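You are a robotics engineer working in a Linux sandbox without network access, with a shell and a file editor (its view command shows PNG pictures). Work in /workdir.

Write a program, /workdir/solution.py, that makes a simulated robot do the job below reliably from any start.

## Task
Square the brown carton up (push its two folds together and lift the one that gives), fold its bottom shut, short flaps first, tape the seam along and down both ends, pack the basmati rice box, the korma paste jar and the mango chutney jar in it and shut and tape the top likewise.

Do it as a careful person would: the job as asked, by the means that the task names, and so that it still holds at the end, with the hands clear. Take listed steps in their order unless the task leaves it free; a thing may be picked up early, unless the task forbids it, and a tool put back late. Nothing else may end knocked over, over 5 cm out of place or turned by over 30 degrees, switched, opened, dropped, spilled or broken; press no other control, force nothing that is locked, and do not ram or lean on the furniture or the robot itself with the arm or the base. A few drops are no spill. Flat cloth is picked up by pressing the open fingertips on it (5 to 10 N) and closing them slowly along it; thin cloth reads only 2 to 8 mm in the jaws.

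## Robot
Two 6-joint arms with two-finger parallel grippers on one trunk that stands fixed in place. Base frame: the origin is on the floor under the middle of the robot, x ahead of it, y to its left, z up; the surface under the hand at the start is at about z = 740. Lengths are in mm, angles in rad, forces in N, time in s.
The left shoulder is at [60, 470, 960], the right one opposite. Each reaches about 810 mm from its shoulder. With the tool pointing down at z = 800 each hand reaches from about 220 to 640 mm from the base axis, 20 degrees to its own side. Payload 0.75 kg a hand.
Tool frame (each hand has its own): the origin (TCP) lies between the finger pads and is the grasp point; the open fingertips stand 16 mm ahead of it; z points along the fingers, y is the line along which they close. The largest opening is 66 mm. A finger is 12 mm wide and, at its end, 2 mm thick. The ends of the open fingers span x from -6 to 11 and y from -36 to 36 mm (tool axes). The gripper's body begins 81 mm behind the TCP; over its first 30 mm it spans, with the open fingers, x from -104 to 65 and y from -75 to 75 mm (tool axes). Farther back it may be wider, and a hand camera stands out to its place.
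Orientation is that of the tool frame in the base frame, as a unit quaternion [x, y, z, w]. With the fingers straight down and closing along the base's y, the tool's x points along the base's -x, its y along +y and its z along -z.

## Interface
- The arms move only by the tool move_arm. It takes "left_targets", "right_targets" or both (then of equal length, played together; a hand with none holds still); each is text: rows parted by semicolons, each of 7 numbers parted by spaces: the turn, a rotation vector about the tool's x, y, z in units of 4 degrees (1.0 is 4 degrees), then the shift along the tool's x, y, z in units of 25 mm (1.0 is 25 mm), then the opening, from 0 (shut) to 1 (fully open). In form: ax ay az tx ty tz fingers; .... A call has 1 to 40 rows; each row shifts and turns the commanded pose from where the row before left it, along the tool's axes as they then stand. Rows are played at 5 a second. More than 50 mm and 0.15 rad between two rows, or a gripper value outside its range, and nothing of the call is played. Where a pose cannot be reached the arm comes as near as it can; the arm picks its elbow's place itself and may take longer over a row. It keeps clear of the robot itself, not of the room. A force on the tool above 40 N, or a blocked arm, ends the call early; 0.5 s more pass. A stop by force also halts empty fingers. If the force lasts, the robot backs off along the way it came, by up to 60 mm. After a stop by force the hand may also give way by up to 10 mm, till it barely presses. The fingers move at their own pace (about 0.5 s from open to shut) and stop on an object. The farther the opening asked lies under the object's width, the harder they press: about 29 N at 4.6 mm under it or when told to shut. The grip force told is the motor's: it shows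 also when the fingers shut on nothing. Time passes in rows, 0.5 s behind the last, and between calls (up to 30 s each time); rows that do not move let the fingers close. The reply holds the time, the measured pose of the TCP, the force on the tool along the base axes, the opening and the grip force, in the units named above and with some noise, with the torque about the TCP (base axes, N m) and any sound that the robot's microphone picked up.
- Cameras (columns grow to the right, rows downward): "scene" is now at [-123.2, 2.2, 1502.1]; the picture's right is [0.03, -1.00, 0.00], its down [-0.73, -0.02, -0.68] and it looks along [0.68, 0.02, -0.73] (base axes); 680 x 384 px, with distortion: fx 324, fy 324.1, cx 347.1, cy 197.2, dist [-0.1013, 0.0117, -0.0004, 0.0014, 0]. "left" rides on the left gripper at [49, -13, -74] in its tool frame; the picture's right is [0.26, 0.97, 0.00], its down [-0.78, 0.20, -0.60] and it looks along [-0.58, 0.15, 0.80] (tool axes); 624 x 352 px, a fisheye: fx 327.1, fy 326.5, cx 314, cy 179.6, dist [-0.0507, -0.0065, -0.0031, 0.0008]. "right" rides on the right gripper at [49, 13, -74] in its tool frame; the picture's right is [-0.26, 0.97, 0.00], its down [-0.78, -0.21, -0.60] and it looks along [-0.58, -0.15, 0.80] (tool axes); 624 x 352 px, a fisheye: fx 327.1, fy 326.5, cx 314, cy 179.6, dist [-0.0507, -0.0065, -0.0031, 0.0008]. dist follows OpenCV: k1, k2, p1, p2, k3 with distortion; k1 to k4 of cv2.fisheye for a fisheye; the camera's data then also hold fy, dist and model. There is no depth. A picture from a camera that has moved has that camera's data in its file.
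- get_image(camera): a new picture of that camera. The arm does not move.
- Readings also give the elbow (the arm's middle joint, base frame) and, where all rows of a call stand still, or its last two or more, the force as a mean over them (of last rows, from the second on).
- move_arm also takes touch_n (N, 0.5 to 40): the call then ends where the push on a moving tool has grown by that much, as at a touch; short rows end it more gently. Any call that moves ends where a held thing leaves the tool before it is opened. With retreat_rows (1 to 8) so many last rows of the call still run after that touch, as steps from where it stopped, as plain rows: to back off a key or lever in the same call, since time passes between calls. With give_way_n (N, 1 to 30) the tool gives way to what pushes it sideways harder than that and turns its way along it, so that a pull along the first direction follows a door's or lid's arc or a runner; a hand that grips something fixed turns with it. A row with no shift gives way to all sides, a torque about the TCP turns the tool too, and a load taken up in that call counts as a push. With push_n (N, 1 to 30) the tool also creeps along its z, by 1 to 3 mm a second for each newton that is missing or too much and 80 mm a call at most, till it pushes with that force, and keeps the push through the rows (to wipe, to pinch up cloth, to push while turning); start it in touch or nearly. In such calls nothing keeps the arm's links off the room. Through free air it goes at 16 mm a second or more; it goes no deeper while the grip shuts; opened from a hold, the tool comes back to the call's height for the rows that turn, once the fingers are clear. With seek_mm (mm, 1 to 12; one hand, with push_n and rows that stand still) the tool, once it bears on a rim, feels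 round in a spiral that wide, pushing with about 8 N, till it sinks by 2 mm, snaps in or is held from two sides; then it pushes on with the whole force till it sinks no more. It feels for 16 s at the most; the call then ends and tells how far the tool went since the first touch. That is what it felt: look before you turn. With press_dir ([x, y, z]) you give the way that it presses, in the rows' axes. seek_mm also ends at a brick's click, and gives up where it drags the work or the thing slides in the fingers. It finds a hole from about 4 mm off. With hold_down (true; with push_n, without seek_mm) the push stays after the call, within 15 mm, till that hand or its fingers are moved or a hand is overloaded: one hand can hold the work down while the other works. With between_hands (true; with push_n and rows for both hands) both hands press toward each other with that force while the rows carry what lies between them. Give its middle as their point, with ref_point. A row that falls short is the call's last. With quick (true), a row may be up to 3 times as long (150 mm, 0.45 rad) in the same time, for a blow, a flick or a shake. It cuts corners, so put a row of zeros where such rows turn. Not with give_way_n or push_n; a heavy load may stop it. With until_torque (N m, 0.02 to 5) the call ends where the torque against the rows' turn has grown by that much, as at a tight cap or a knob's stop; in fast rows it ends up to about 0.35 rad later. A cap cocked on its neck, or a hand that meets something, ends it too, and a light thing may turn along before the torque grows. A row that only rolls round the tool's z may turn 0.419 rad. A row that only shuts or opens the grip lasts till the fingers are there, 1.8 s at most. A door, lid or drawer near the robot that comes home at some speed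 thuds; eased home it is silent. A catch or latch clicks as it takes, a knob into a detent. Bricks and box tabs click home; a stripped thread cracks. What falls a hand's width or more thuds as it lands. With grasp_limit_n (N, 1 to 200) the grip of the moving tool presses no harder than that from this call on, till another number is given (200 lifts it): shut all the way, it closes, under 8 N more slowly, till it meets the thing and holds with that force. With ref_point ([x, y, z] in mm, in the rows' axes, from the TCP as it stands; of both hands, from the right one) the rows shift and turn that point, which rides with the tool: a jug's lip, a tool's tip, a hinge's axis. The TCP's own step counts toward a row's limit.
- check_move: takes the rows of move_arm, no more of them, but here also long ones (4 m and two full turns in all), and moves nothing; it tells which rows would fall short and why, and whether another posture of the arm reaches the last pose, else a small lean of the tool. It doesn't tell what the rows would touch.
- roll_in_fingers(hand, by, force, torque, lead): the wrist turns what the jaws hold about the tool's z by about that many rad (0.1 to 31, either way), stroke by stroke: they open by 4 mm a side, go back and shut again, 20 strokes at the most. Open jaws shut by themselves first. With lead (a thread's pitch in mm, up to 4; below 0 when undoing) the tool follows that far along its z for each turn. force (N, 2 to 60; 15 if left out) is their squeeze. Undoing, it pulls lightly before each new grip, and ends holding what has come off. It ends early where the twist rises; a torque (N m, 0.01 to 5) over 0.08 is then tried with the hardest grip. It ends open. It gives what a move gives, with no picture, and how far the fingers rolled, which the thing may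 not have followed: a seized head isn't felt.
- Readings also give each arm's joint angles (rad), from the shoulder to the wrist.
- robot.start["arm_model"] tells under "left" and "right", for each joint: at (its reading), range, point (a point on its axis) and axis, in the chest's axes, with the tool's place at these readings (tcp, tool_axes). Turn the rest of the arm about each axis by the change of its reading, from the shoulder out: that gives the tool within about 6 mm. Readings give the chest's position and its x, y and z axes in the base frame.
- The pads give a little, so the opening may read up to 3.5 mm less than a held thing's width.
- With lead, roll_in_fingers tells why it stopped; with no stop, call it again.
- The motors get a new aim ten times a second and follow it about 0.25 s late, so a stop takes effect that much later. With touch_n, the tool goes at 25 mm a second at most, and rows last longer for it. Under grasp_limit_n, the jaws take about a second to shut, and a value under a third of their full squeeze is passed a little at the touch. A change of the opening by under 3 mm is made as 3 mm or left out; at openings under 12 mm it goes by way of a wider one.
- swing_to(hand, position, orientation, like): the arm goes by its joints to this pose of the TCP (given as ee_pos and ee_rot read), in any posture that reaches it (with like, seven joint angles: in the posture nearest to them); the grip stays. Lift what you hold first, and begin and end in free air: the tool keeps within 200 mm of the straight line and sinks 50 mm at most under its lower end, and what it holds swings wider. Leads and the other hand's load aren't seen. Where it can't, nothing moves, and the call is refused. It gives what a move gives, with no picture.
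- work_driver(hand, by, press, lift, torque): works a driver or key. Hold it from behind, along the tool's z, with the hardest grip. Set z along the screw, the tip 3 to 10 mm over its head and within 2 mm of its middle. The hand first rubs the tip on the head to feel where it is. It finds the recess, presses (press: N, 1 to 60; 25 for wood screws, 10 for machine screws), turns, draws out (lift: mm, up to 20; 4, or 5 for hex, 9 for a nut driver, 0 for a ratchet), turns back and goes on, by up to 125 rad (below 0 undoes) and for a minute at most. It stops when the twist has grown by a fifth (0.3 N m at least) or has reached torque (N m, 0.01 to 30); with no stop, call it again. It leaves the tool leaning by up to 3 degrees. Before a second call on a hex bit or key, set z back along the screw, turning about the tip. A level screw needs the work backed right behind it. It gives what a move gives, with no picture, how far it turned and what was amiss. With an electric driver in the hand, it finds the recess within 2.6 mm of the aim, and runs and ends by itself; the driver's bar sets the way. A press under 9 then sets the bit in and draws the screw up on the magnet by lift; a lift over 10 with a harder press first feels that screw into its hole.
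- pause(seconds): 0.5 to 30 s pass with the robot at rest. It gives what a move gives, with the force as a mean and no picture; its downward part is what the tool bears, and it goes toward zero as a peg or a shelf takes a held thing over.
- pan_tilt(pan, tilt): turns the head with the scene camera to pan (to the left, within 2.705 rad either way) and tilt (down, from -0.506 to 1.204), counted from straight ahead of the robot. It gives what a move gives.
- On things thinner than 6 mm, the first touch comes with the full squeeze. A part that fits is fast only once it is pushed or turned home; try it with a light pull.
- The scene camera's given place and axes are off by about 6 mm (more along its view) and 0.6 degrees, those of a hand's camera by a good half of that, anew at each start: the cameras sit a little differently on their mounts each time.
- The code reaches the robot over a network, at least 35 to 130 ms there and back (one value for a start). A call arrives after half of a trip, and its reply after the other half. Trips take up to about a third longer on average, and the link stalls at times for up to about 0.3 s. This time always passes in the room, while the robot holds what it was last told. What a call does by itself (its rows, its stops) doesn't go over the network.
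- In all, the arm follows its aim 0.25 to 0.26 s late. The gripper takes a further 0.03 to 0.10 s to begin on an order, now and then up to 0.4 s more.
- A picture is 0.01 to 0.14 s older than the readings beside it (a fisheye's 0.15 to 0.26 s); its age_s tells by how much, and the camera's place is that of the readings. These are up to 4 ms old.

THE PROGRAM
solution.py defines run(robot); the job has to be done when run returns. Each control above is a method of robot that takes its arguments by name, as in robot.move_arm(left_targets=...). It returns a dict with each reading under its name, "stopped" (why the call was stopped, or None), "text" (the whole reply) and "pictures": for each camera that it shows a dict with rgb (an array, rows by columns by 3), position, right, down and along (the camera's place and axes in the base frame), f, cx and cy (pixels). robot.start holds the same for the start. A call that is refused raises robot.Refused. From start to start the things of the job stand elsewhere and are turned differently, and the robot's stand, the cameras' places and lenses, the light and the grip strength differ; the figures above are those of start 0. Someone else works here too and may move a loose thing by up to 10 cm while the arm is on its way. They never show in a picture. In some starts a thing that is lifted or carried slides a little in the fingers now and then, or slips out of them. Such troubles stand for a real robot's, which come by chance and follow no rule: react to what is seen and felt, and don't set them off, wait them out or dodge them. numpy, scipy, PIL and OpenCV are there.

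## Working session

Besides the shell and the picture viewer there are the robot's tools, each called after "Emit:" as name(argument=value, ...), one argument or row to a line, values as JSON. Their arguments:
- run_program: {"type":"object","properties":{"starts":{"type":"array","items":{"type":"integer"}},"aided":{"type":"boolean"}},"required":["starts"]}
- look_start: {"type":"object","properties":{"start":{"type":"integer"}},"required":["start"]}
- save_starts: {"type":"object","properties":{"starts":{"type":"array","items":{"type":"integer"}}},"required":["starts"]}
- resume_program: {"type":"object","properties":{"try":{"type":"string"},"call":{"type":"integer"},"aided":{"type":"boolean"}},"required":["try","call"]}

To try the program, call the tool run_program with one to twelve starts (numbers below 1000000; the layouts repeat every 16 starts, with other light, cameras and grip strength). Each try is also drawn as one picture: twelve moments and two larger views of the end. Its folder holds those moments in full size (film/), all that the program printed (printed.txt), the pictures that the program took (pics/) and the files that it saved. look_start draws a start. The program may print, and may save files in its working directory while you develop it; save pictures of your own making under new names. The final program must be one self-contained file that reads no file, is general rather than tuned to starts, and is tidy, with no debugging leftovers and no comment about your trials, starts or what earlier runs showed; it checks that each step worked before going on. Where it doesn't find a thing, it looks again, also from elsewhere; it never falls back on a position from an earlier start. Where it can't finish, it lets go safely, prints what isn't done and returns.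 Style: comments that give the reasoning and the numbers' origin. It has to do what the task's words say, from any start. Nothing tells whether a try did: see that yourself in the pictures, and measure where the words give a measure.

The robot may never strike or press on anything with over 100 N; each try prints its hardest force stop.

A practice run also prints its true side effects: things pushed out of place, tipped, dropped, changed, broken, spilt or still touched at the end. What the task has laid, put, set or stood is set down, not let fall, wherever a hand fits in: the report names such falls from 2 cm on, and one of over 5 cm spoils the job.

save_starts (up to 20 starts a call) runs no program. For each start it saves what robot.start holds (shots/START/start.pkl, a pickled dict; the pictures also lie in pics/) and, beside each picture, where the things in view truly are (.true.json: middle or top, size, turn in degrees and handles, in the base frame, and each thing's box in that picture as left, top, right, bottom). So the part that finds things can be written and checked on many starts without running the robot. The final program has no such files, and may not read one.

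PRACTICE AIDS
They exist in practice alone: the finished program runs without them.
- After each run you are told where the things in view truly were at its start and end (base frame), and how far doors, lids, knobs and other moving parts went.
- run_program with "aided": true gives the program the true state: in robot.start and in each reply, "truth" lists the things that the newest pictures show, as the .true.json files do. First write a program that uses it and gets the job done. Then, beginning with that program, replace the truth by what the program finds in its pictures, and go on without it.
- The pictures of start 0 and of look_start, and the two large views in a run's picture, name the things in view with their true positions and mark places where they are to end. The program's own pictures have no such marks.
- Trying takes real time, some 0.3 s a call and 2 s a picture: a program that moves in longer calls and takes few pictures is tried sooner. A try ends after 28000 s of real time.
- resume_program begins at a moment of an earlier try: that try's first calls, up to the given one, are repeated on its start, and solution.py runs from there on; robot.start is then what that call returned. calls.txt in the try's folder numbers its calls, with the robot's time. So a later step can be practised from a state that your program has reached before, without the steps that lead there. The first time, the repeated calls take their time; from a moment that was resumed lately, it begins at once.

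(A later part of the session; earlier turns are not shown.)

```bash
cd /workdir && ./tl 136_start64 | awk '/\[449\]/,/\[463\]/'; echo; ./tl 136_start44 | awk '/\[426\]/,/\[442\]/'; echo; ./tl 136_start58 | awk '/\[181\]/,/\[194\]/'; echo; ./tl 136_start67 | awk '/\[393\]/,/\[406\]/'
```

```text
 [449] e[-4 -2 -16] F[-16 -4 -4] w21.8 | est [-170 -12 -19] true [-164 -17 -15]
 [450] roller 0.1s: [185.5 35. 10. ] at [-170.6 -14.4 828.2] true [-164.2 -16.6 831.8]
 [451] e[-2 -1 -12] F[-2 0 -1] w21.8 | est [-149 -2 -35] true [-143 -5 -31]
 >>[452] heard: rip, snap, rip
 [452] e[12 -26 -25] F[20 -1 -8] w21.8 | est [-124 -13 -51] true [-123 -11 -52] RIP RIP
 [453] e[13 -26 -26] F[20 -1 -8] w22.4 | est [-120 -12 -52] true [-122 -6 -57]
 [454] e[14 -29 -26] F[20 -2 -8] w22.4 | est [-117 -13 -52] true [-123 -5 -59]
 >>[455] heard: snap, rip
 [455] e[13 -27 -32] F[8 -3 -11] w22.4 | est [-117 -9 -26] true [-121 -3 -33] RIP
 [456] e[15 -28 -30] F[8 -2 -11] w22.4 | est [-116 -8 -5] true [-121 -1 -12] RIP
 [457] e[4 -7 -26] F[11 3 -6] w22.1 | est [-105 0 16] true [-102 11 17]
 [458] e[2 0 -29] F[11 5 -4] w21.8 | est [-91 0 19] true [-85 9 21]
 [459] e[1 0 -29] F[12 6 4] w21.8 | est [-90 6 12] true [-81 14 15]
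 [460] roller 0.1s: [185. 35. 23.] at [-90.1 18.6 858.7] true [-80.7 13.9 862.3]
 >>[461] heard: snap, rip
 [461] e[2 -1 8] F[11 6 3] w21.8 | est [-48 11 11] true [-38 7 15] RIP
 [462] e[3 -1 9] F[9 6 3] w21.8 | est [14 6 12] true [23 3 15] RIP RIP
 [467] roller 0.1s: [187. 35. 24.] at [15.1 6.8 856.6] true [25.4 2. 862.2]
 [468] e[2 0 8] F[8 7 4] w21.8 | est [59 -1 10] true [70 -6 16] RIP RIP
 [469] e[-3 1 6] F[3 6 -1] w21.8 | est [108 -3 8] true [119 -7 13] RIP
 [470] e[-4 -1 -10] F[1 2 -10] w21.8 | est [104 -14 13] true [114 -17 19]
 [471] e[-4 -4 4] F[1 -10 -7] w21.8 | est [115 -11 26] true [128 -14 28]
 [472] e[-1 -6 3] F[4 -12 -2] w21.8 | est [124 -7 24] true [135 -11 22]
 [473] e[-1 -5 4] F[4 -14 -2] w21.8 | est [143 -1 -4] true [156 -3 -7]
 [474] e[-4 -4 0] F[-3 7 -4] w21.8 | est [140 -3 -9] true [153 -7 -13]
 [475] e[-20 -1 -8] F[-9 17 -9] w21.8 | est [123 -5 -20] true [135 -9 -23] RIP
 [476] e[-25 -1 -7] F[-10 17 -9] w21.8 | est [121 -6 -19] true [136 -10 -25] RIP
 [477] e[-24 -2 5] F[-5 -1 -2] w21.8 | est [121 -4 -22] true [136 -9 -28]
 [478] e[-24 -1 10] F[-5 0 0] w21.8 | est [122 -1 -42] true [136 -5 -48] RIP
 [479] e[-24 -1 11] F[-6 3 0] w21.8 | est [121 -1 -45] true [138 -5 -52]
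 [480] e[-1 -6 6] F[4 -13 -1] w21.8 | est [130 -1 -35] true [145 -5 -43]
 >>[481] heard: snap
 [481] e[-5 2 -7] F[-4 16 -2] w21.8 | est [260 -33 11] true [270 -36 14]
 [483] e[1 2 -12] F[4 7 -1] w21.8 | est [61 -156 67] true [69 -160 71]
== 22 tidy_gun @497 t=1106 real 1185
 [505] tape_on 0.3s: (np.float64(0.7560975609756098), 68, 68)
== 23 tape @499 t=1115 real 1192
 [510] carton_under_hand 0.1s: [-7.4 2.3]
 [517] gun_under_hand 0.3s: [461.8 -523.9] 1 err [15.8 -1.9] 0
 [522] e[-2 -3 -14] F[-13 -1 -5] w21.8 | est [-172 -69 7] true [-164 -71 14]
 [523] e[-2 -4 -17] F[-16 -4 -5] w21.8 | est [-173 -10 -20] true [-167 -14 -16]
 [524] roller 0.1s: [184.5 35. 11. ] at [-173.8 -11.4 828.1] true [-166.8 -13.8 830.8]
 [525] e[-3 0 -13] F[1 1 1] w21.8 | est [-146 1 -35] true [-139 -3 -31]
 >>[526] heard: rip, snap, rip
 [526] e[12 -25 -27] F[21 -1 -8] w21.8 | est [-125 -9 -52] true [-122 -7 -52] RIP RIP
 [527] e[13 -27 -27] F[20 -1 -7] w22.1 | est [-121 -10 -52] true [-122 -6 -57]
 >>[528] heard: snap, rip
 [528] e[12 -25 -32] F[8 -2 -11] w22.4 | est [-118 -6 -28] true [-122 0 -33] RIP
 [529] e[15 -27 -32] F[9 -2 -12] w22.4 | est [-118 -5 -7] true [-123 2 -15] RIP
 [530] e[1 0 -29] F[16 5 -4] w21.8 | est [-99 5 15] true [-95 13 16]
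 [531] e[2 -1 -31] F[10 4 -6] w21.8 | est [-91 -1 20] true [-86 10 20]
 [532] e[2 0 -31] F[11 4 4] w21.8 | est [-91 6 12] true [-81 16 16]
 [533] roller 0.1s: [184.5 35. 23. ] at [-91.3 18.5 858.7] true [-81.5 16.1 862.8]
 >>[534] heard: snap, rip
 [534] e[3 -1 9] F[10 5 4] w21.8 | est [-48 11 12] true [-39 7 14] RIP
 [535] e[3 -1 8] F[8 5 3] w21.8 | est [13 4 12] true [24 2 15] RIP RIP
 [540] roller 0.1s: [185. 35. 24.] at [14.4 4.7 858.2] true [23.3 2.1 861.4]
 [541] e[2 -1 8] F[6 5 3] w21.8 | est [59 3 11] true [70 1 16] RIP RIP
 [542] e[-3 1 5] F[2 4 1] w21.8 | est [109 -3 8] true [119 -7 12] RIP
 [543] e[-3 -1 -9] F[2 2 -10] w21.8 | est [104 -12 14] true [115 -16 18]
 [544] e[-3 -4 4] F[0 -10 -5] w21.8 | est [115 -9 26] true [128 -11 27]
 [545] e[-1 -6 4] F[4 -12 -2] w21.8 | est [124 -6 24] true [135 -9 21]
 [546] e[-1 -6 4] F[4 -13 -2] w21.8 | est [141 1 -4] true [153 -1 -8]
 [547] e[-4 -5 1] F[-3 6 -4] w21.8 | est [140 0 -9] true [152 -2 -14]
 [548] e[-21 -1 -8] F[-10 16 -9] w21.8 | est [124 -1 -20] true [136 -5 -25] RIP
 [549] e[-26 0 -9] F[-9 17 -10] w21.8 | est [123 -1 -21] true [136 -3 -27]
 [550] e[-23 -1 6] F[-6 4 -1] w21.8 | est [123 1 -23] true [136 -4 -29]
 [551] e[-23 0 10] F[-5 3 0] w21.8 | est [123 2 -46] true [135 -2 -52] RIP
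 [552] e[-2 -6 4] F[4 -12 -1] w21.8 | est [132 2 -37] true [145 1 -43]
 >>[553] heard: snap
 [553] e[-5 1 -10] F[-3 12 -4] w21.8 | est [261 -31 11] true [270 -34 11]
 [555] e[-1 3 -11] F[4 8 -1] w21.8 | est [63 -154 68] true [71 -157 70]
== 24 tidy_gun @569 t=1265 real 1372
 [577] tape_on 0.2s: (np.float64(0.8536585365853658), 68, 68)
== 25 tape @571 t=1274 real 1379
 [582] carton_under_hand 0.1s: [-0.8 2.2]
 [588] gun_under_hand 0.2s: [461.8 -523.9] 2 err [14.8 -1.9] -0
 [593] e[-2 -3 -15] F[-14 -2 -6] w21.8 | est [-174 -66 6] true [-167 -72 11]
 [594] e[-5 -2 -17] F[-15 -4 -4] w21.8 | est [-171 -8 -21] true [-163 -14 -15]
 [595] roller 0.1s: [186.5 35. 10. ] at [-170.6 -9.7 826.1] true [-163.7 -13.5 832.4]
 [596] e[-3 -1 -14] F[2 1 0] w21.8 | est [-149 2 -35] true [-143 0 -31]
 >>[597] heard: rip, snap, rip
 [597] e[11 -25 -29] F[20 0 -8] w21.8 | est [-125 -8 -53] true [-122 -10 -52] RIP RIP
 [598] e[14 -28 -29] F[20 -2 -8] w21.8 | est [-123 -8 -54] true [-123 -7 -55]
 >>[599] heard: snap, rip
 [599] e[11 -24 -35] F[8 -1 -11] w22.4 | est [-117 -5 -29] true [-122 1 -34] RIP
 [600] e[14 -25 -34] F[6 -2 -11] w22.4 | est [-117 -3 -5] true [-123 4 -11] RIP
 [601] e[0 0 -30] F[17 5 -4] w21.8 | est [-98 6 15] true [-96 15 17]
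 [602] e[2 0 -30] F[16 8 -2] w21.8 | est [-93 3 22] true [-87 12 25]
 [603] e[1 -1 -34] F[12 5 4] w21.8 | est [-91 8 10] true [-82 16 15]
 [604] roller 0.1s: [185.5 35. 21. ] at [-91.7 19.2 857.9] true [-82.2 15.7 862.1]
 >>[605] heard: snap, rip
 [605] e[3 -1 9] F[10 5 3] w21.8 | est [-48 12 11] true [-39 8 15] RIP
 [606] e[2 -1 8] F[10 6 3] w21.8 | est [14 4 11] true [24 0 15] RIP RIP
 [611] roller 0.1s: [186.5 35. 22. ] at [14.8 4.6 857.1] true [24.1 -0.5 862.4]
 [612] e[1 -1 7] F[8 7 3] w21.8 | est [60 1 10] true [71 -4 15] RIP RIP
 [613] e[2 -1 8] F[7 7 4] w21.8 | est [101 1 10] true [112 -5 14] RIP
 [614] e[-3 -1 -10] F[1 3 -10] w21.8 | est [103 -11 15] true [112 -14 19]
 [615] e[-3 -4 1] F[1 -10 -6] w21.8 | est [113 -8 26] true [126 -13 27]
 [616] e[-1 -6 2] F[4 -13 -2] w21.8 | est [124 -6 24] true [135 -11 21]
 [617] e[-1 -6 1] F[5 -13 -1] w21.8 | est [142 2 -5] true [153 -5 -8]
 [618] e[-4 -4 0] F[-3 5 -2] w21.8 | est [141 1 -7] true [152 -5 -10]
 [619] e[-21 -2 -10] F[-9 16 -10] w21.8 | est [123 -1 -19] true [136 -7 -23] RIP
 [620] e[-26 -1 -9] F[-10 16 -9] w21.8 | est [122 -2 -19] true [137 -6 -25] RIP
 [621] e[-23 -2 5] F[-6 3 -1] w21.8 | est [122 0 -22] true [137 -4 -28]
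 [622] e[-24 -1 8] F[-5 3 1] w21.8 | est [122 2 -44] true [137 -3 -51] RIP
 [623] e[-1 -7 2] F[4 -12 -2] w21.8 | est [129 2 -35] true [144 -1 -42]
 >>[624] heard: snap
 [624] e[-4 0 -11] F[-3 13 -4] w21.8 | est [259 -30 13] true [268 -33 15]
 [626] e[0 2 -11] F[3 8 -1] w21.8 | est [63 -154 69] true [70 -156 72]
== 26 tidy_gun @640 t=1422 real 1567
 [648] tape_on 0.3s: (np.float64(0.8536585365853658), 68, 68)
== 27 tape @642 t=1431 real 1575
 [653] carton_under_hand 0.1s: [0.3 2.4]
 [659] gun_under_hand 0.3s: [462. -524.5] 2 err [16. -2.5] -0
 [664] e[-3 -3 -15] F[-14 -2 -6] w21.8 | est [-173 -65 7] true [-167 -71 11]
 [665] e[-5 -3 -17] F[-16 -3 -4] w21.8 | est [-171 -6 -20] true [-163 -15 -16]
 [666] roller 0.1s: [186. 35. 6.5] at [-171. -11.7 826.7] true [-163.1 -15.4 831.4]
 [667] e[-4 1 -13] F[1 -1 0] w21.8 | est [-147 5 -34] true [-141 4 -29]
 [668] e[12 -25 -29] F[21 -1 -8] w21.8 | est [-125 -7 -53] true [-121 -7 -51] RIP
 [669] e[14 -28 -28] F[21 -2 -8] w21.8 | est [-122 -8 -54] true [-121 -6 -54]
 >>[670] heard: snap, rip
 [670] e[12 -23 -35] F[8 -2 -11] w22.4 | est [-116 -2 -29] true [-121 4 -36] RIP
 [671] e[14 -24 -36] F[9 -2 -12] w22.4 | est [-115 -2 -5] true [-121 7 -12] RIP
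 [672] e[2 0 -30] F[16 6 -5] w21.8 | est [-100 8 17] true [-96 19 19]
 [673] e[2 0 -29] F[16 7 -4] w21.8 | est [-93 4 22] true [-87 15 25]
 [674] e[1 0 -33] F[12 5 3] w21.8 | est [-91 8 11] true [-82 18 14]
 [675] roller 0.1s: [185.5 35. 20. ] at [-90.7 21.4 858. ] true [-81.9 18.2 861.4]
 >>[676] heard: snap, rip
 [676] e[2 -1 9] F[11 6 4] w21.8 | est [-48 13 11] true [-40 9 15] RIP
 [677] e[2 -1 8] F[10 6 2] w21.8 | est [14 5 11] true [22 1 15] RIP RIP
 [682] roller 0.1s: [185.5 35. 21. ] at [13.9 5.7 858.2] true [22.4 1. 861.8]
 [683] e[1 0 8] F[8 6 3] w21.8 | est [62 3 12] true [71 -1 15] RIP RIP
 [684] e[-4 2 6] F[3 5 -2] w21.8 | est [109 -2 9] true [118 -7 12] RIP
 [685] e[-4 -1 -9] F[2 2 -10] w21.8 | est [103 -11 15] true [114 -16 20]

 [426] e[-3 -1 -17] F[-16 -4 -4] w21.8 | est [-170 -10 -20] true [-171 -15 -12]
 [427] roller 0.1s: [182.5 35. 10.5] at [-171.8 -11.2 830.2] true [-170.5 -15.4 835. ]
 [428] e[-3 -1 -12] F[3 0 0] w21.8 | est [-147 -1 -34] true [-148 -5 -30]
 [429] e[13 -25 -25] F[20 0 -7] w21.9 | est [-127 -10 -50] true [-128 -13 -46] RIP
 [430] e[12 -25 -32] F[7 -2 -12] w22.0 | est [-124 -10 -36] true [-129 -15 -38]
 [431] e[-3 -2 -15] F[-15 -2 -4] w22.0 | est [-147 -2 -36] true [-152 -6 -38] RIP
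 >>[432] heard: snap, rip
 [432] e[16 -26 -24] F[20 0 -7] w22.0 | est [-124 -9 -49] true [-130 -11 -51] RIP
 [433] e[20 -32 -22] F[22 -2 -7] w22.0 | est [-124 -9 -49] true [-128 -12 -50]
 >>[434] heard: snap, rip
 [434] e[16 -29 -30] F[8 -3 -12] w22.4 | est [-120 -10 -35] true [-128 -14 -40] RIP
 [435] e[18 -31 -32] F[8 -3 -12] w22.6 | est [-119 -8 -11] true [-127 -13 -17] RIP
 [436] e[7 -9 -28] F[7 1 -8] w22.4 | est [-109 0 17] true [-117 -4 13] RIP
 [437] e[4 0 -29] F[11 4 -6] w21.8 | est [-93 2 21] true [-93 -1 23]
 [438] e[5 -1 -31] F[12 6 4] w21.8 | est [-94 9 12] true [-92 2 14] RIP
 [439] roller 0.1s: [183. 35. 6.5] at [-93.4 4.9 858.3] true [-92.4 2. 861. ]
 [440] e[7 -2 8] F[11 6 2] w21.8 | est [-49 0 11] true [-47 -3 14] RIP RIP
 [441] e[8 -2 8] F[10 6 5] w21.8 | est [15 1 11] true [18 -1 15] RIP RIP
 [446] roller 0.1s: [183.5 35. 6.5] at [15.1 1.4 857.2] true [18.2 -0.8 861.6]
 [447] e[6 -1 8] F[8 7 4] w21.8 | est [60 -1 10] true [61 -3 13] RIP RIP
 [448] e[8 0 8] F[7 8 3] w21.8 | est [102 0 10] true [104 -3 14] RIP
 [449] e[2 -1 -12] F[0 0 -10] w21.8 | est [102 -12 14] true [104 -15 18]
 [450] e[4 -3 1] F[0 -12 -6] w21.9 | est [113 -9 25] true [117 -14 24]
 [451] e[4 -3 1] F[3 -14 -2] w21.9 | est [123 -5 23] true [126 -10 20]
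 [452] e[6 -3 2] F[5 -14 -2] w21.9 | est [140 0 -4] true [143 -5 -7]
 [453] e[3 -1 2] F[-3 6 -3] w21.9 | est [140 -1 -7] true [143 -6 -11]
 [454] e[-20 2 -9] F[-10 19 -9] w22.0 | est [123 -5 -21] true [130 -10 -27] RIP
 [455] e[-22 3 -9] F[-10 18 -9] w22.3 | est [120 -4 -22] true [129 -11 -31]
 [456] e[-21 2 2] F[-7 9 -3] w22.3 | est [120 -2 -24] true [128 -11 -34]
 [457] e[-21 3 8] F[-6 4 1] w22.4 | est [119 0 -40] true [128 -9 -49] RIP
 [458] e[-23 4 7] F[-7 4 0] w22.4 | est [118 0 -44] true [128 -8 -54]
 >>[459] heard: snap, rip
 [459] e[6 -3 2] F[4 -14 0] w22.4 | est [122 0 -33] true [132 -10 -43] RIP
 >>[460] heard: snap
 [460] e[2 2 -8] F[-4 17 -3] w21.8 | est [252 -34 20] true [256 -31 21]
 [462] e[0 2 -10] F[4 7 -1] w21.8 | est [60 -155 70] true [65 -154 71]
== 20 tidy_gun @476 t=1043 real 1177
 [484] tape_on 0.2s: (np.float64(1.0), 68, 68)
== 21 note_tape @478 t=1051 real 1183
== done @ 484 real 1183

 [181] e[-3 -2 -17] F[-19 -4 -8] w21.8 | est [-172 -14 -21] true [-170 -16 -17]
 [182] roller 0.1s: [185.5 35. 12. ] at [-172.6 -13.8 898.8] true [-169.5 -16.1 902.2]
 [183] e[-2 -2 -13] F[4 0 0] w21.8 | est [-149 -5 -35] true [-147 -6 -32]
 [184] e[13 -20 -28] F[21 0 -5] w21.8 | est [-124 -10 -52] true [-125 -9 -52]
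 [185] e[16 -23 -28] F[22 -2 -4] w22.1 | est [-121 -11 -53] true [-125 -10 -56]
 [186] e[13 -20 -35] F[6 -3 -10] w22.7 | est [-116 -9 -27] true [-125 -4 -36] RIP
 [187] e[15 -22 -35] F[8 -2 -12] w22.7 | est [-116 -7 -4] true [-124 -2 -12] RIP RIP
 [188] e[8 -8 -32] F[10 0 -6] w22.7 | est [-112 -5 11] true [-121 1 5]
 [189] e[4 1 -34] F[3 2 -10] w21.8 | est [-93 -3 22] true [-92 6 22]
 [190] e[3 1 -32] F[14 5 5] w21.8 | est [-93 1 16] true [-90 10 16]
 [191] roller 0.1s: [187. 35. 24.] at [-92.6 13.4 932.7] true [-90.3 10.1 935.5]
 [192] e[2 2 8] F[13 7 5] w21.8 | est [-46 6 14] true [-43 4 16]
 >>[193] heard: snap, rip, rip
 [193] e[1 1 6] F[9 6 7] w21.8 | est [16 1 13] true [22 0 17] RIP RIP
 [198] roller 0.1s: [188.5 35. 25.5] at [18.4 2.8 929.9] true [25.3 -1.1 936.6]
 [199] e[-1 1 8] F[8 6 9] w21.8 | est [56 -2 11] true [61 -6 17] RIP
 [200] e[-1 1 8] F[6 5 7] w21.8 | est [99 -4 11] true [106 -6 18] RIP RIP
 [201] e[-5 -2 -6] F[-5 -8 -10] w21.8 | est [97 -16 19] true [104 -19 26]
 [202] e[-7 -2 -4] F[2 -12 -10] w21.8 | est [112 -16 20] true [120 -20 23]
 [203] e[-7 -3 -5] F[4 -15 -6] w21.8 | est [122 -12 19] true [130 -16 16]
 [204] e[-6 -4 -5] F[6 -17 -4] w21.8 | est [138 -6 -5] true [147 -9 -8]
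 [205] e[-10 -3 -4] F[-3 6 -1] w21.8 | est [138 -5 -5] true [147 -8 -9]
 [206] e[-25 2 -17] F[-10 21 -6] w21.8 | est [125 -4 -20] true [135 -6 -25] RIP
 [207] e[-23 0 -6] F[-5 6 -3] w21.8 | est [126 -4 -30] true [135 -8 -33]
 [208] e[-23 -1 2] F[-3 3 1] w21.8 | est [125 -3 -46] true [135 -6 -49] RIP
 [209] e[-24 -1 1] F[-5 4 0] w21.8 | est [125 -4 -54] true [135 -8 -58]
 [210] e[-6 -5 -3] F[5 -16 -3] w21.8 | est [138 -4 -42] true [148 -6 -46]
 >>[211] heard: snap
 [211] e[-11 3 -21] F[-2 3 -10] w21.8 | est [269 -39 -1] true [279 -43 2]
 [213] e[1 4 -10] F[4 8 2] w21.8 | est [58 -155 70] true [67 -159 75]
== 9 tidy_gun @227 t=501 real 587
 [234] tape_on 0.3s: (np.float64(0.7317073170731707), 68, 62)
== 10 tape @229 t=510 real 594
 [239] carton_under_hand 0.1s: [34.4 10.4]
 [246] gun_under_hand 0.3s: [469.4 -469.9] 10 err [10.4 -0.9] 0
 [251] e[-1 -2 -16] F[-15 -1 -9] w21.8 | est [-164 -67 6] true [-161 -61 9]
 [252] e[-3 -2 -17] F[-17 -4 -7] w21.8 | est [-164 -11 -21] true [-161 -5 -18]
 [253] roller 0.1s: [186. 35. 22.] at [-163.8 -1.1 898.1] true [-161.2 -4.8 900.8]
 [254] e[0 -1 -23] F[9 2 -5] w21.8 | est [-139 0 -43] true [-137 -3 -40]
 [255] e[14 -24 -26] F[22 -1 -5] w22.1 | est [-121 -6 -50] true [-122 -9 -52]
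 [256] e[13 -21 -33] F[6 -2 -11] w22.1 | est [-118 -4 -36] true [-122 -8 -41] RIP
 [257] e[15 -23 -33] F[6 -2 -11] w22.1 | est [-117 -3 -16] true [-121 -7 -20] RIP
 [258] e[12 -14 -30] F[5 -2 -8] w22.1 | est [-112 -2 11] true [-116 -6 9] RIP
 [259] e[4 0 -32] F[1 1 -10] w21.8 | est [-84 2 23] true [-84 -1 24] RIP
 [260] e[2 0 -32] F[14 6 5] w21.8 | est [-85 7 15] true [-81 2 17]
 [261] roller 0.1s: [187.5 35. 20.5] at [-84.5 5. 932.6] true [-81.3 2.2 936.1]
 [262] e[2 1 8] F[12 5 5] w21.8 | est [-38 3 13] true [-36 0 16] RIP RIP
 [263] e[1 0 6] F[9 5 8] w21.8 | est [25 6 12] true [30 3 17] RIP RIP
 [268] roller 0.1s: [189. 35. 23.] at [27.9 7.7 929.4] true [35. 2.7 936.2]
 [269] e[1 1 7] F[8 7 7] w21.8 | est [58 3 10] true [67 -1 17] RIP
 [270] e[0 2 7] F[6 3 6] w21.8 | est [106 -1 9] true [115 -3 17] RIP RIP
 [271] e[-4 -3 -7] F[-5 -6 -10] w21.8 | est [102 -14 16] true [110 -17 23]
 [272] e[-6 -1 -3] F[0 -11 -9] w21.8 | est [117 -11 20] true [129 -14 21]
 [273] e[-4 -2 -4] F[5 -16 -5] w21.8 | est [126 -8 18] true [137 -11 13]
 [274] e[-4 -3 -4] F[6 -18 -4] w21.8 | est [143 -2 -5] true [154 -5 -10]
 [275] e[-9 -2 -7] F[-3 10 -3] w21.8 | est [143 -2 -9] true [154 -5 -15]
 [276] e[-23 3 -17] F[-9 21 -6] w21.8 | est [128 -2 -20] true [138 -5 -25] RIP
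 [277] e[-23 1 -4] F[-6 8 -3] w21.8 | est [128 -1 -29] true [140 -4 -35]
 [278] e[-23 0 4] F[-5 2 1] w21.8 | est [128 0 -46] true [139 -5 -50] RIP
 [279] e[-24 0 2] F[-1 -2 -2] w22.1 | est [127 -1 -54] true [139 -6 -60]
 [280] e[-5 -3 -3] F[5 -17 -3] w22.1 | est [140 1 -43] true [153 -2 -49]
 >>[281] heard: snap
 [281] e[-11 5 -19] F[-1 2 -10] w22.1 | est [274 -33 0] true [287 -36 3]
 [283] e[1 4 -11] F[4 9 2] w22.1 | est [65 -154 69] true [77 -157 75]
== 11 tidy_gun @297 t=655 real 744
 [304] tape_on 0.3s: (np.float64(1.0), 68, 60)
== 12 note_tape @299 t=664 real 750
== 13 tip_over @304 t=664 real 751
== 14 set_upright @315 t=694 real 773
== 15 splay @326 t=718 real 795
== 16 pack @342 t=764 real 829
 [347] good_under_hand 0.4s: 39 err [2.1 1.6] -1 z 773 tilt 0
== 17 pack @362 t=805 real 859
 [367] good_under_hand 0.1s: k [336.8 225.6 -0.9] -29 err [2.8 -0.4] 0 z 773 tilt 0
== 18 pack @389 t=849 real 913
 [394] good_under_hand 0.1s: m [452.1 243.5 -1.2] -17 err [4.1 -0.5] 0 z 773 tilt 0
== 19 fold_top @415 t=893 real 965
 [442] tape_on 0.1s: (0, 0, 0)
== 20 tape @439 t=992 real 1075
 [457] carton_under_hand 0.1s: [-4.1 2.4]
 [464] gun_under_hand 0.3s: [468.7 -468.8] 11 err [10.7 0.2] 1
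 [469] e[-3 -2 -16] F[-15 -1 -6] w21.8 | est [-171 -69 6] true [-167 -73 12]
 [470] e[-4 -3 -16] F[-16 -3 -4] w21.8 | est [-171 -12 -20] true [-167 -17 -15]
 [471] roller 0.1s: [186.5 35. 10.5] at [-170.5 -13.6 827. ] true [-167.3 -16.8 832.1]
 [472] e[-3 -1 -12] F[2 1 0] w21.8 | est [-149 1 -34] true [-147 -2 -30]
 >>[473] heard: rip, snap, rip
 [473] e[11 -24 -25] F[22 -2 -7] w21.8 | est [-124 -8 -50] true [-126 -8 -49] RIP RIP
 [474] e[12 -23 -26] F[21 -1 -8] w22.7 | est [-116 -8 -51] true [-127 1 -58]
 [475] e[15 -28 -24] F[20 -2 -7] w22.7 | est [-115 -8 -51] true [-127 1 -59]
 >>[476] heard: snap, rip
 [476] e[14 -27 -31] F[7 -4 -12] w22.7 | est [-115 -8 -24] true [-126 1 -31] RIP
 [477] e[15 -28 -33] F[8 -2 -13] w22.7 | est [-115 -7 -5] true [-127 1 -14] RIP
 [478] e[2 -5 -29] F[6 2 -7] w22.7 | est [-103 2 18] true [-114 10 12]
 [479] e[1 0 -29] F[14 6 -4] w21.8 | est [-91 0 21] true [-92 13 22]
 [480] e[0 0 -31] F[13 6 4] w21.8 | est [-89 6 12] true [-85 19 16]
 [481] roller 0.1s: [185.5 35. 25.5] at [-90.1 20.9 859.2] true [-84.7 18.8 862.9]
 [482] e[0 0 8] F[12 4 4] w21.8 | est [-47 13 12] true [-42 12 15]
 >>[483] heard: snap, rip, rip
 [483] e[1 0 8] F[10 5 5] w21.8 | est [12 9 12] true [17 7 15] RIP RIP
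 [488] roller 0.1s: [188. 35. 27.5] at [12.8 10.4 856.1] true [16.6 6.6 861.6]
 [489] e[0 0 8] F[9 6 4] w21.8 | est [59 3 9] true [65 -2 15] RIP RIP
 [490] e[-5 2 6] F[4 7 -2] w21.8 | est [109 -2 7] true [114 -5 12] RIP
 [491] e[-4 1 -8] F[-1 0 -11] w21.8 | est [103 -9 13] true [109 -12 19]
 [492] e[-6 -4 2] F[0 -12 -6] w21.8 | est [115 -9 24] true [123 -13 26]
 [493] e[-3 -4 2] F[5 -14 -3] w21.8 | est [124 -6 22] true [132 -10 20]
 [494] e[-3 -3 4] F[5 -15 -2] w21.8 | est [142 2 -2] true [151 -1 -5]
 [495] e[-6 -2 2] F[-4 7 -3] w21.8 | est [140 0 -8] true [148 -4 -11]
 [496] e[-20 0 -8] F[-8 18 -9] w21.8 | est [123 -2 -19] true [132 -6 -23] RIP
 [497] e[-25 1 -7] F[-9 18 -9] w21.8 | est [122 -1 -19] true [132 -4 -25]
 [498] e[-22 0 7] F[-5 3 -1] w21.8 | est [121 0 -22] true [132 -3 -28] RIP
 [499] e[-23 1 11] F[-4 3 0] w21.8 | est [121 2 -44] true [132 -2 -48] RIP
 [500] e[-3 -4 5] F[4 -14 -1] w21.8 | est [132 2 -35] true [142 -2 -39]
 >>[501] heard: snap
 [501] e[-8 2 -6] F[-4 18 -2] w21.8 | est [266 -31 13] true [269 -34 17]
 [503] e[1 1 -9] F[5 7 0] w21.8 | est [60 -155 70] true [62 -157 74]
== 21 tidy_gun @517 t=1162 real 1280
 [525] tape_on 0.2s: (np.float64(0.6341463414634146), 68, 68)
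== 22 tape @519 t=1171 real 1287
 [530] carton_under_hand 0.1s: [1. -0.3]
 [536] gun_under_hand 0.3s: [471.3 -469.1] 11 err [10.3 0.9] 1
 [541] e[-4 -1 -15] F[-15 -2 -6] w21.8 | est [-168 -66 7] true [-165 -66 10]
 [542] e[-6 -3 -17] F[-17 -3 -5] w21.8 | est [-167 -9 -20] true [-163 -10 -16]
 [543] roller 0.1s: [187. 35. 12.5] at [-166.3 -8.5 826. ] true [-163. -9.6 831. ]
 [544] e[-2 0 -13] F[0 -1 0] w21.8 | est [-148 4 -36] true [-146 3 -32]
 >>[545] heard: rip, snap, rip
 [545] e[11 -23 -28] F[22 -2 -8] w22.1 | est [-120 -6 -52] true [-123 -5 -55] RIP RIP
 [546] e[11 -25 -27] F[22 -1 -7] w22.7 | est [-113 -7 -52] true [-123 1 -59]
 [547] e[15 -29 -26] F[21 -1 -8] w22.7 | est [-112 -8 -52] true [-124 1 -60]
 >>[548] heard: snap, rip
 [548] e[13 -27 -32] F[7 -3 -13] w22.7 | est [-111 -6 -24] true [-123 1 -34] RIP
 [549] e[14 -28 -33] F[7 -2 -12] w22.7 | est [-111 -5 -4] true [-122 4 -11] RIP
 [550] e[3 -7 -31] F[6 0 -7] w22.7 | est [-103 2 14] true [-114 9 8]
 [551] e[-1 -1 -34] F[5 2 -8] w21.8 | est [-86 0 20] true [-86 10 20]
 [552] e[0 0 -34] F[12 5 4] w21.8 | est [-86 10 12] true [-80 21 16]
 [553] roller 0.1s: [187.5 35. 25.5] at [-86.2 23. 858.4] true [-80.3 21. 862.7]
 [554] e[0 1 8] F[12 6 4] w21.8 | est [-44 15 11] true [-41 15 15]
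 >>[555] heard: snap, rip
 [555] e[0 1 8] F[10 5 5] w21.8 | est [17 8 11] true [22 6 15] RIP
 [560] roller 0.1s: [187.5 35. 25.5] at [17.3 7.2 858.2] true [21.6 5.5 861.3]
 [561] e[0 2 8] F[7 7 2] w21.8 | est [63 1 11] true [68 -1 15] RIP RIP
 [562] e[-5 4 6] F[4 7 -1] w21.8 | est [112 -3 9] true [116 -6 12] RIP
 [563] e[-6 1 -12] F[1 1 -12] w21.8 | est [108 -14 13] true [114 -14 17]
 [564] e[-5 -2 2] F[0 -12 -7] w21.8 | est [118 -10 26] true [124 -11 27]
 [565] e[-4 -3 2] F[5 -14 -2] w21.8 | est [127 -9 26] true [135 -10 22]
 [566] e[-4 -2 2] F[5 -15 -2] w21.8 | est [147 -1 -5] true [154 0 -8]
 [567] e[-8 -2 -5] F[-5 12 -6] w21.8 | est [143 -5 -12] true [150 -6 -16]
 [568] e[-20 0 -9] F[-8 17 -9] w21.8 | est [128 -6 -18] true [135 -7 -23] RIP
 [569] e[-24 1 -8] F[-9 16 -11] w21.8 | est [127 -6 -19] true [135 -7 -24]
 [570] e[-22 0 8] F[-4 3 0] w21.8 | est [126 -4 -22] true [135 -5 -27]
 [571] e[-23 1 8] F[-4 1 0] w21.8 | est [126 -1 -49] true [135 -2 -53] RIP
 [572] e[-4 -3 4] F[5 -14 -1] w21.8 | est [140 -2 -39] true [148 -2 -44]
 >>[573] heard: snap
 [573] e[-8 3 -8] F[-4 16 -3] w21.8 | est [270 -36 9] true [273 -37 11]
 [575] e[0 2 -11] F[5 8 0] w21.8 | est [64 -156 69] true [66 -156 70]
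== 23 tidy_gun @589 t=1318 real 1469
 [597] tape_on 0.3s: (np.float64(0.6585365853658537), 68, 68)
== 24 tape @591 t=1327 real 1476
 [602] carton_under_hand 0.1s: [-6.6 -0.5]
 [609] gun_under_hand 0.3s: [473.5 -468.2] 11 err [10.5 -0.2] 1
 [614] e[-3 -4 -14] F[-15 -2 -7] w21.8 | est [-173 -69 8] true [-172 -73 11]
 [615] e[-5 -5 -16] F[-18 -4 -4] w21.8 | est [-172 -11 -20] true [-168 -15 -15]
 [616] roller 0.1s: [186.5 35. 9.5] at [-171.7 -14. 827. ] true [-168.3 -14.8 832. ]
 [617] e[-4 -4 -12] F[-2 -1 -1] w21.8 | est [-149 1 -35] true [-148 -1 -31]
 >>[618] heard: rip, snap, rip
 [618] e[12 -25 -27] F[22 0 -8] w21.8 | est [-126 -6 -53] true [-129 -5 -54] RIP RIP
 [619] e[11 -24 -27] F[22 -1 -8] w22.7 | est [-118 -6 -53] true [-128 2 -61]
 [620] e[16 -29 -26] F[23 0 -7] w22.7 | est [-117 -7 -53] true [-128 1 -61]
 >>[621] heard: snap, rip
 [621] e[13 -28 -34] F[7 -2 -11] w22.7 | est [-117 -6 -26] true [-127 2 -34] RIP
 [622] e[15 -27 -34] F[8 -3 -13] w22.7 | est [-117 -3 -6] true [-127 5 -14] RIP
 [623] e[1 -2 -30] F[16 5 -6] w22.1 | est [-100 6 17] true [-104 16 16]
 [624] e[2 0 -30] F[12 6 -6] w21.8 | est [-91 2 22] true [-92 15 22]
 [625] e[1 -1 -32] F[12 5 4] w21.8 | est [-91 8 12] true [-87 20 15]
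 [626] roller 0.1s: [185.5 35. 22.5] at [-91.3 21.5 859.3] true [-86.5 19.9 862. ]
 [627] e[1 -1 9] F[11 5 3] w21.8 | est [-47 14 13] true [-42 12 15]
 >>[628] heard: snap, rip, rip
 [628] e[1 1 8] F[10 6 4] w21.8 | est [14 7 12] true [18 5 15] RIP RIP
 [634] roller 0.1s: [185.5 35. 22.5] at [14.5 6.6 859.1] true [19.8 3.8 862.4]
 [635] e[-1 1 8] F[9 7 3] w21.8 | est [59 0 12] true [64 -2 14] RIP RIP
 [636] e[-3 2 7] F[6 7 2] w21.8 | est [104 -2 12] true [109 -4 14] RIP
 [637] e[-6 -1 -12] F[1 1 -10] w21.8 | est [101 -15 14] true [107 -14 18]
 [638] e[-6 -4 1] F[1 -11 -7] w21.8 | est [114 -12 27] true [122 -13 28]
 [639] e[-3 -4 1] F[4 -13 -3] w21.8 | est [123 -8 26] true [128 -7 23]
 [640] e[-4 -6 0] F[5 -14 -2] w21.8 | est [140 -3 -6] true [146 -4 -10]
 [641] e[-6 -5 0] F[-2 2 -2] w21.8 | est [138 -2 -6] true [144 -2 -10]
 [642] e[-21 -1 -9] F[-9 17 -9] w21.8 | est [123 -2 -16] true [131 -1 -22] RIP
 [643] e[-26 1 -9] F[-9 18 -9] w21.8 | est [122 -1 -17] true [130 -2 -24]

 [393] e[-4 -2 -16] F[-15 -4 -5] w21.8 | est [-171 -11 -20] true [-168 -13 -16]
 [394] roller 0.1s: [190.5 35. 23. ] at [-169. -0.2 822.9] true [-168.5 -12.7 830.5]
 [395] e[-2 -1 -12] F[1 0 0] w21.8 | est [-149 -1 -34] true [-150 -13 -28]
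 [396] e[13 -23 -24] F[19 -1 -7] w21.9 | est [-127 -9 -49] true [-129 -21 -45] RIP
 [397] e[14 -26 -22] F[20 -2 -7] w21.9 | est [-125 -10 -48] true [-128 -21 -45]
 [398] e[11 -24 -29] F[10 -2 -11] w22.0 | est [-122 -9 -34] true [-129 -21 -34] RIP
 [399] e[13 -25 -29] F[10 -2 -10] w22.1 | est [-121 -6 -11] true [-128 -17 -12] RIP
 [400] e[1 -2 -26] F[14 4 -4] w21.9 | est [-101 1 15] true [-104 -12 17] RIP
 [401] e[1 0 -28] F[9 3 -7] w21.9 | est [-91 -2 19] true [-96 -13 23]
 [402] e[1 1 -32] F[11 4 4] w21.8 | est [-90 5 8] true [-88 -7 15]
 [403] roller 0.1s: [190.5 35. 20. ] at [-90. 2.4 855.5] true [-88.1 -7.4 861.7]
 [404] e[2 0 8] F[10 4 3] w21.8 | est [-48 -1 8] true [-45 -11 15] RIP RIP
 [405] e[1 1 8] F[9 4 2] w21.8 | est [14 -1 8] true [17 -9 15] RIP RIP
 [410] roller 0.1s: [192. 35. 20.] at [14.9 -0.6 853.6] true [17.4 -8.8 861.6]
 [411] e[2 0 7] F[5 3 0] w21.8 | est [59 -2 6] true [61 -10 14] RIP RIP
 [412] e[-1 2 7] F[5 6 0] w21.8 | est [106 -2 5] true [108 -9 13] RIP
 [413] e[-3 1 -11] F[2 2 -10] w21.8 | est [104 -13 9] true [108 -19 19]
 [414] e[-3 -4 2] F[0 -9 -7] w21.8 | est [114 -12 22] true [123 -17 27]
 [415] e[-2 -4 2] F[3 -12 -2] w21.8 | est [124 -7 20] true [133 -11 20]
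 [416] e[-2 -4 2] F[5 -13 -1] w21.8 | est [141 -2 -4] true [151 -5 -5]
 [417] e[-6 -3 1] F[-3 5 -3] w21.8 | est [141 -3 -8] true [151 -7 -9]
 [418] e[-17 -1 -10] F[-8 16 -10] w21.9 | est [119 -5 -19] true [129 -10 -20]
 [419] e[-24 1 -10] F[-9 16 -9] w22.0 | est [118 -5 -20] true [130 -10 -24] RIP
 [420] e[-23 -1 -3] F[-7 9 -5] w21.9 | est [117 -5 -22] true [130 -11 -27]
 [421] e[-22 -1 8] F[-6 4 -1] w21.9 | est [117 -2 -32] true [130 -6 -37]
 [422] e[-23 0 8] F[-5 3 0] w22.0 | est [117 -1 -40] true [130 -7 -45] RIP
 [423] e[-2 -4 3] F[5 -13 -1] w22.0 | est [127 -1 -30] true [140 -6 -35]
 >>[424] heard: snap
 [424] e[-6 2 -8] F[-1 9 -6] w21.8 | est [261 -35 16] true [265 -38 24]
 [426] e[-1 3 -11] F[4 7 -1] w21.8 | est [62 -156 68] true [68 -162 75]
== 19 tidy_gun @440 t=994 real 1109
 [448] tape_on 0.3s: (np.float64(1.0), 68, 68)
== 20 note_tape @442 t=1003 real 1116
== done @ 448 real 1116
```

```bash
cd /workdir && grep -n "tape_on" runs/136_start64/log.txt runs/136_start58/log.txt runs/136_start57/log.txt| cut -c1-100 | head -30
```

```text
runs/136_start64/log.txt:234:   [209] tape_on 0.1s: (0, 0, 0)
runs/136_start64/log.txt:323:   [289] tape_on 0.3s: (np.float64(1.0), 66, 60)
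runs/136_start64/log.txt:485:   [421] tape_on 0.1s: (0, 0, 0)
runs/136_start64/log.txt:581:   [505] tape_on 0.3s: (np.float64(0.7560975609756098), 68, 68)
runs/136_start64/log.txt:664:   [577] tape_on 0.2s: (np.float64(0.8536585365853658), 68, 68)
runs/136_start64/log.txt:746:   [648] tape_on 0.3s: (np.float64(0.8536585365853658), 68, 68)
runs/136_start64/log.txt:826:   [717] tape_on 0.2s: (np.float64(0.8536585365853658), 68, 68)
runs/136_start64/log.txt:907:   [787] tape_on 0.2s: (np.float64(0.8536585365853658), 68, 68)
runs/136_start64/log.txt:988:   [857] tape_on 0.3s: (np.float64(0.8536585365853658), 68, 68)
runs/136_start64/log.txt:1071:   [929] tape_on 0.3s: (np.float64(0.8536585365853658), 68, 68)
runs/136_start58/log.txt:159:   [153] tape_on 0.1s: (0, 0, 0)
runs/136_start58/log.txt:250:   [234] tape_on 0.3s: (np.float64(0.7317073170731707), 68, 62)
runs/136_start58/log.txt:328:   [304] tape_on 0.3s: (np.float64(1.0), 68, 60)
runs/136_start58/log.txt:496:   [442] tape_on 0.1s: (0, 0, 0)
runs/136_start58/log.txt:591:   [525] tape_on 0.2s: (np.float64(0.6341463414634146), 68, 68)
runs/136_start58/log.txt:674:   [597] tape_on 0.3s: (np.float64(0.6585365853658537), 68, 68)
runs/136_start58/log.txt:759:   [671] tape_on 0.2s: (np.float64(0.7560975609756098), 68, 68)
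runs/136_start58/log.txt:842:   [742] tape_on 0.2s: (np.float64(0.7560975609756098), 68, 68)
runs/136_start58/log.txt:924:   [813] tape_on 0.3s: (np.float64(0.8536585365853658), 68, 68)
runs/136_start58/log.txt:1006:   [885] tape_on 0.3s: (np.float64(1.0), 68, 68)
runs/136_start57/log.txt:252:   [220] tape_on 0.1s: (0, 0, 0)
runs/136_start57/log.txt:342:   [301] tape_on 0.3s: (np.float64(1.0), 68, 60)
runs/136_start57/log.txt:508:   [437] tape_on 0.1s: (0, 0, 0)
runs/136_start57/log.txt:604:   [521] tape_on 0.2s: (np.float64(1.0), 68, 0)
runs/136_start57/log.txt:687:   [594] tape_on 0.2s: (np.float64(1.0), 68, 0)
runs/136_start57/log.txt:771:   [668] tape_on 0.3s: (np.float64(1.0), 68, 68)
```

```bash
cd /workdir; wc -l src/*.py; grep -n "def " src/e_job.py | head -80
```

```text
   105 src/a_head.py
   286 src/b_arms.py
    42 src/c_model.py
    81 src/d1_camera.py
   109 src/d1_check.py
   226 src/d2_things.py
   143 src/d3_carton.py
   112 src/d4_eyes.py
   931 src/e_job.py
  2035 total
18:def both(make):
22:def on_flap(hand, frame, outward, half, hinge, angle, radius, lean, camera, gap=6, aside=0):
29:def on_short_flap(hand, frame, stance, angle, radius, lean, push=0, camera=-135, **more):
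36:def on_long_flap(hand, frame, stance, angle, radius=60, gap=6, up=0):
43:def pinching(frame, point, pitch, swung=0):
52:    def __init__(self, robot):
63:    def expect(self, **changes):
66:    def look(self, lost=False):
70:    def look_past_hands(self, **changes):
74:    def calibrate(self):
77:    def confirm(self):
82:    def to_do(self):
87:    def next_step(self):
117:    def work(self):
123:    def go_on(self, lost):
138:    def count(self, name):
143:    def stand_back(self):
168:    def grip_on(name, good):
176:    def pick(self, name):
208:    def put(self, foot, height, over, aside=np.zeros(3)):
214:        def above(step):
227:    def off_the_work(self, points):
234:    def too_far(self, name):
238:    def in_the_way(self, name):
245:    def parking(self, name, room):
265:    def make_room(self):
274:        def awkward(pose):
289:    def pack(self):
304:    def at_folds(frame, shear=0, push=0, gap=0, up=0, jaws=13):
322:    def land_at_folds(self, frame, hands, **hold):
332:    def through(self, offsets, *ways, **options):
335:    def drag(self, frame, place, spots):
339:        def on_top(frame, up):
360:    def fetch(self):
368:    def span(self):
372:    def close_in(self, frame, hold):
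394:    def open_up(self):
403:        def stage(shear, push=0, **more):
422:    def stand_up(self):
430:        def flap(tilt, up=0):
456:    def pinch_short_flaps(self):
465:        def plain(frame, shear, s, angle=0):
473:        def poses(frame, shear, up=0, flaps=(0, 0)):
474:            def pose(h, s):
491:    def steer(self, poses):
502:    def square(self):
520:    def let_crease_set(self):
524:    def catch_up(self, frame):
536:    def fold_short_bottom(self):
551:        def way(hand, *stages, **more):
554:        def by_outer_finger(*stages):
589:    def fold_long_bottom(self):
604:    def splay(self):
613:            def way(*stages):
623:    def fold_top(self):
627:        def short(hand, *stages, **more):
651:    def take_gun(self, gun):
654:        def grip_on(gun):
676:    def put_gun_back(self):
687:    def tidy_gun(self):
696:    def gun_pose(self, frame, u, w, z, tilt):
702:    def gun_in_reach(self, frame, pose):
705:    def roller_at(self, frame):
709:    def roll(self, frame, u=0, w=0, z=0, tilt=0, yaw=0, push=0, step=5, rest=0):
720:    def roller_on_end(self, frame, end, push):
733:    def press_on_end(self, frame, end, push):
740:    def roll_on_end(self, frame, end, push, height):
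745:    def tape_up_right_end(self, frame, top):
773:    def tape_along_top(self, frame, top, *stops):
782:    def tape_down_left_end(self, frame, top):
801:    def hold_seam(self, top):
808:        def over(frame):
819:    def tape(self):
841:    def note_tape(self):
845:    def taping_step(self):
852:    def take_by_the_ends(self, w, z):
859:        def poses(frame, w, z, gap=-17):
870:        def through(*stages, **options):
877:    def slide_home(self, mm=14, degrees=4):
891:    def tip_over(self):
```

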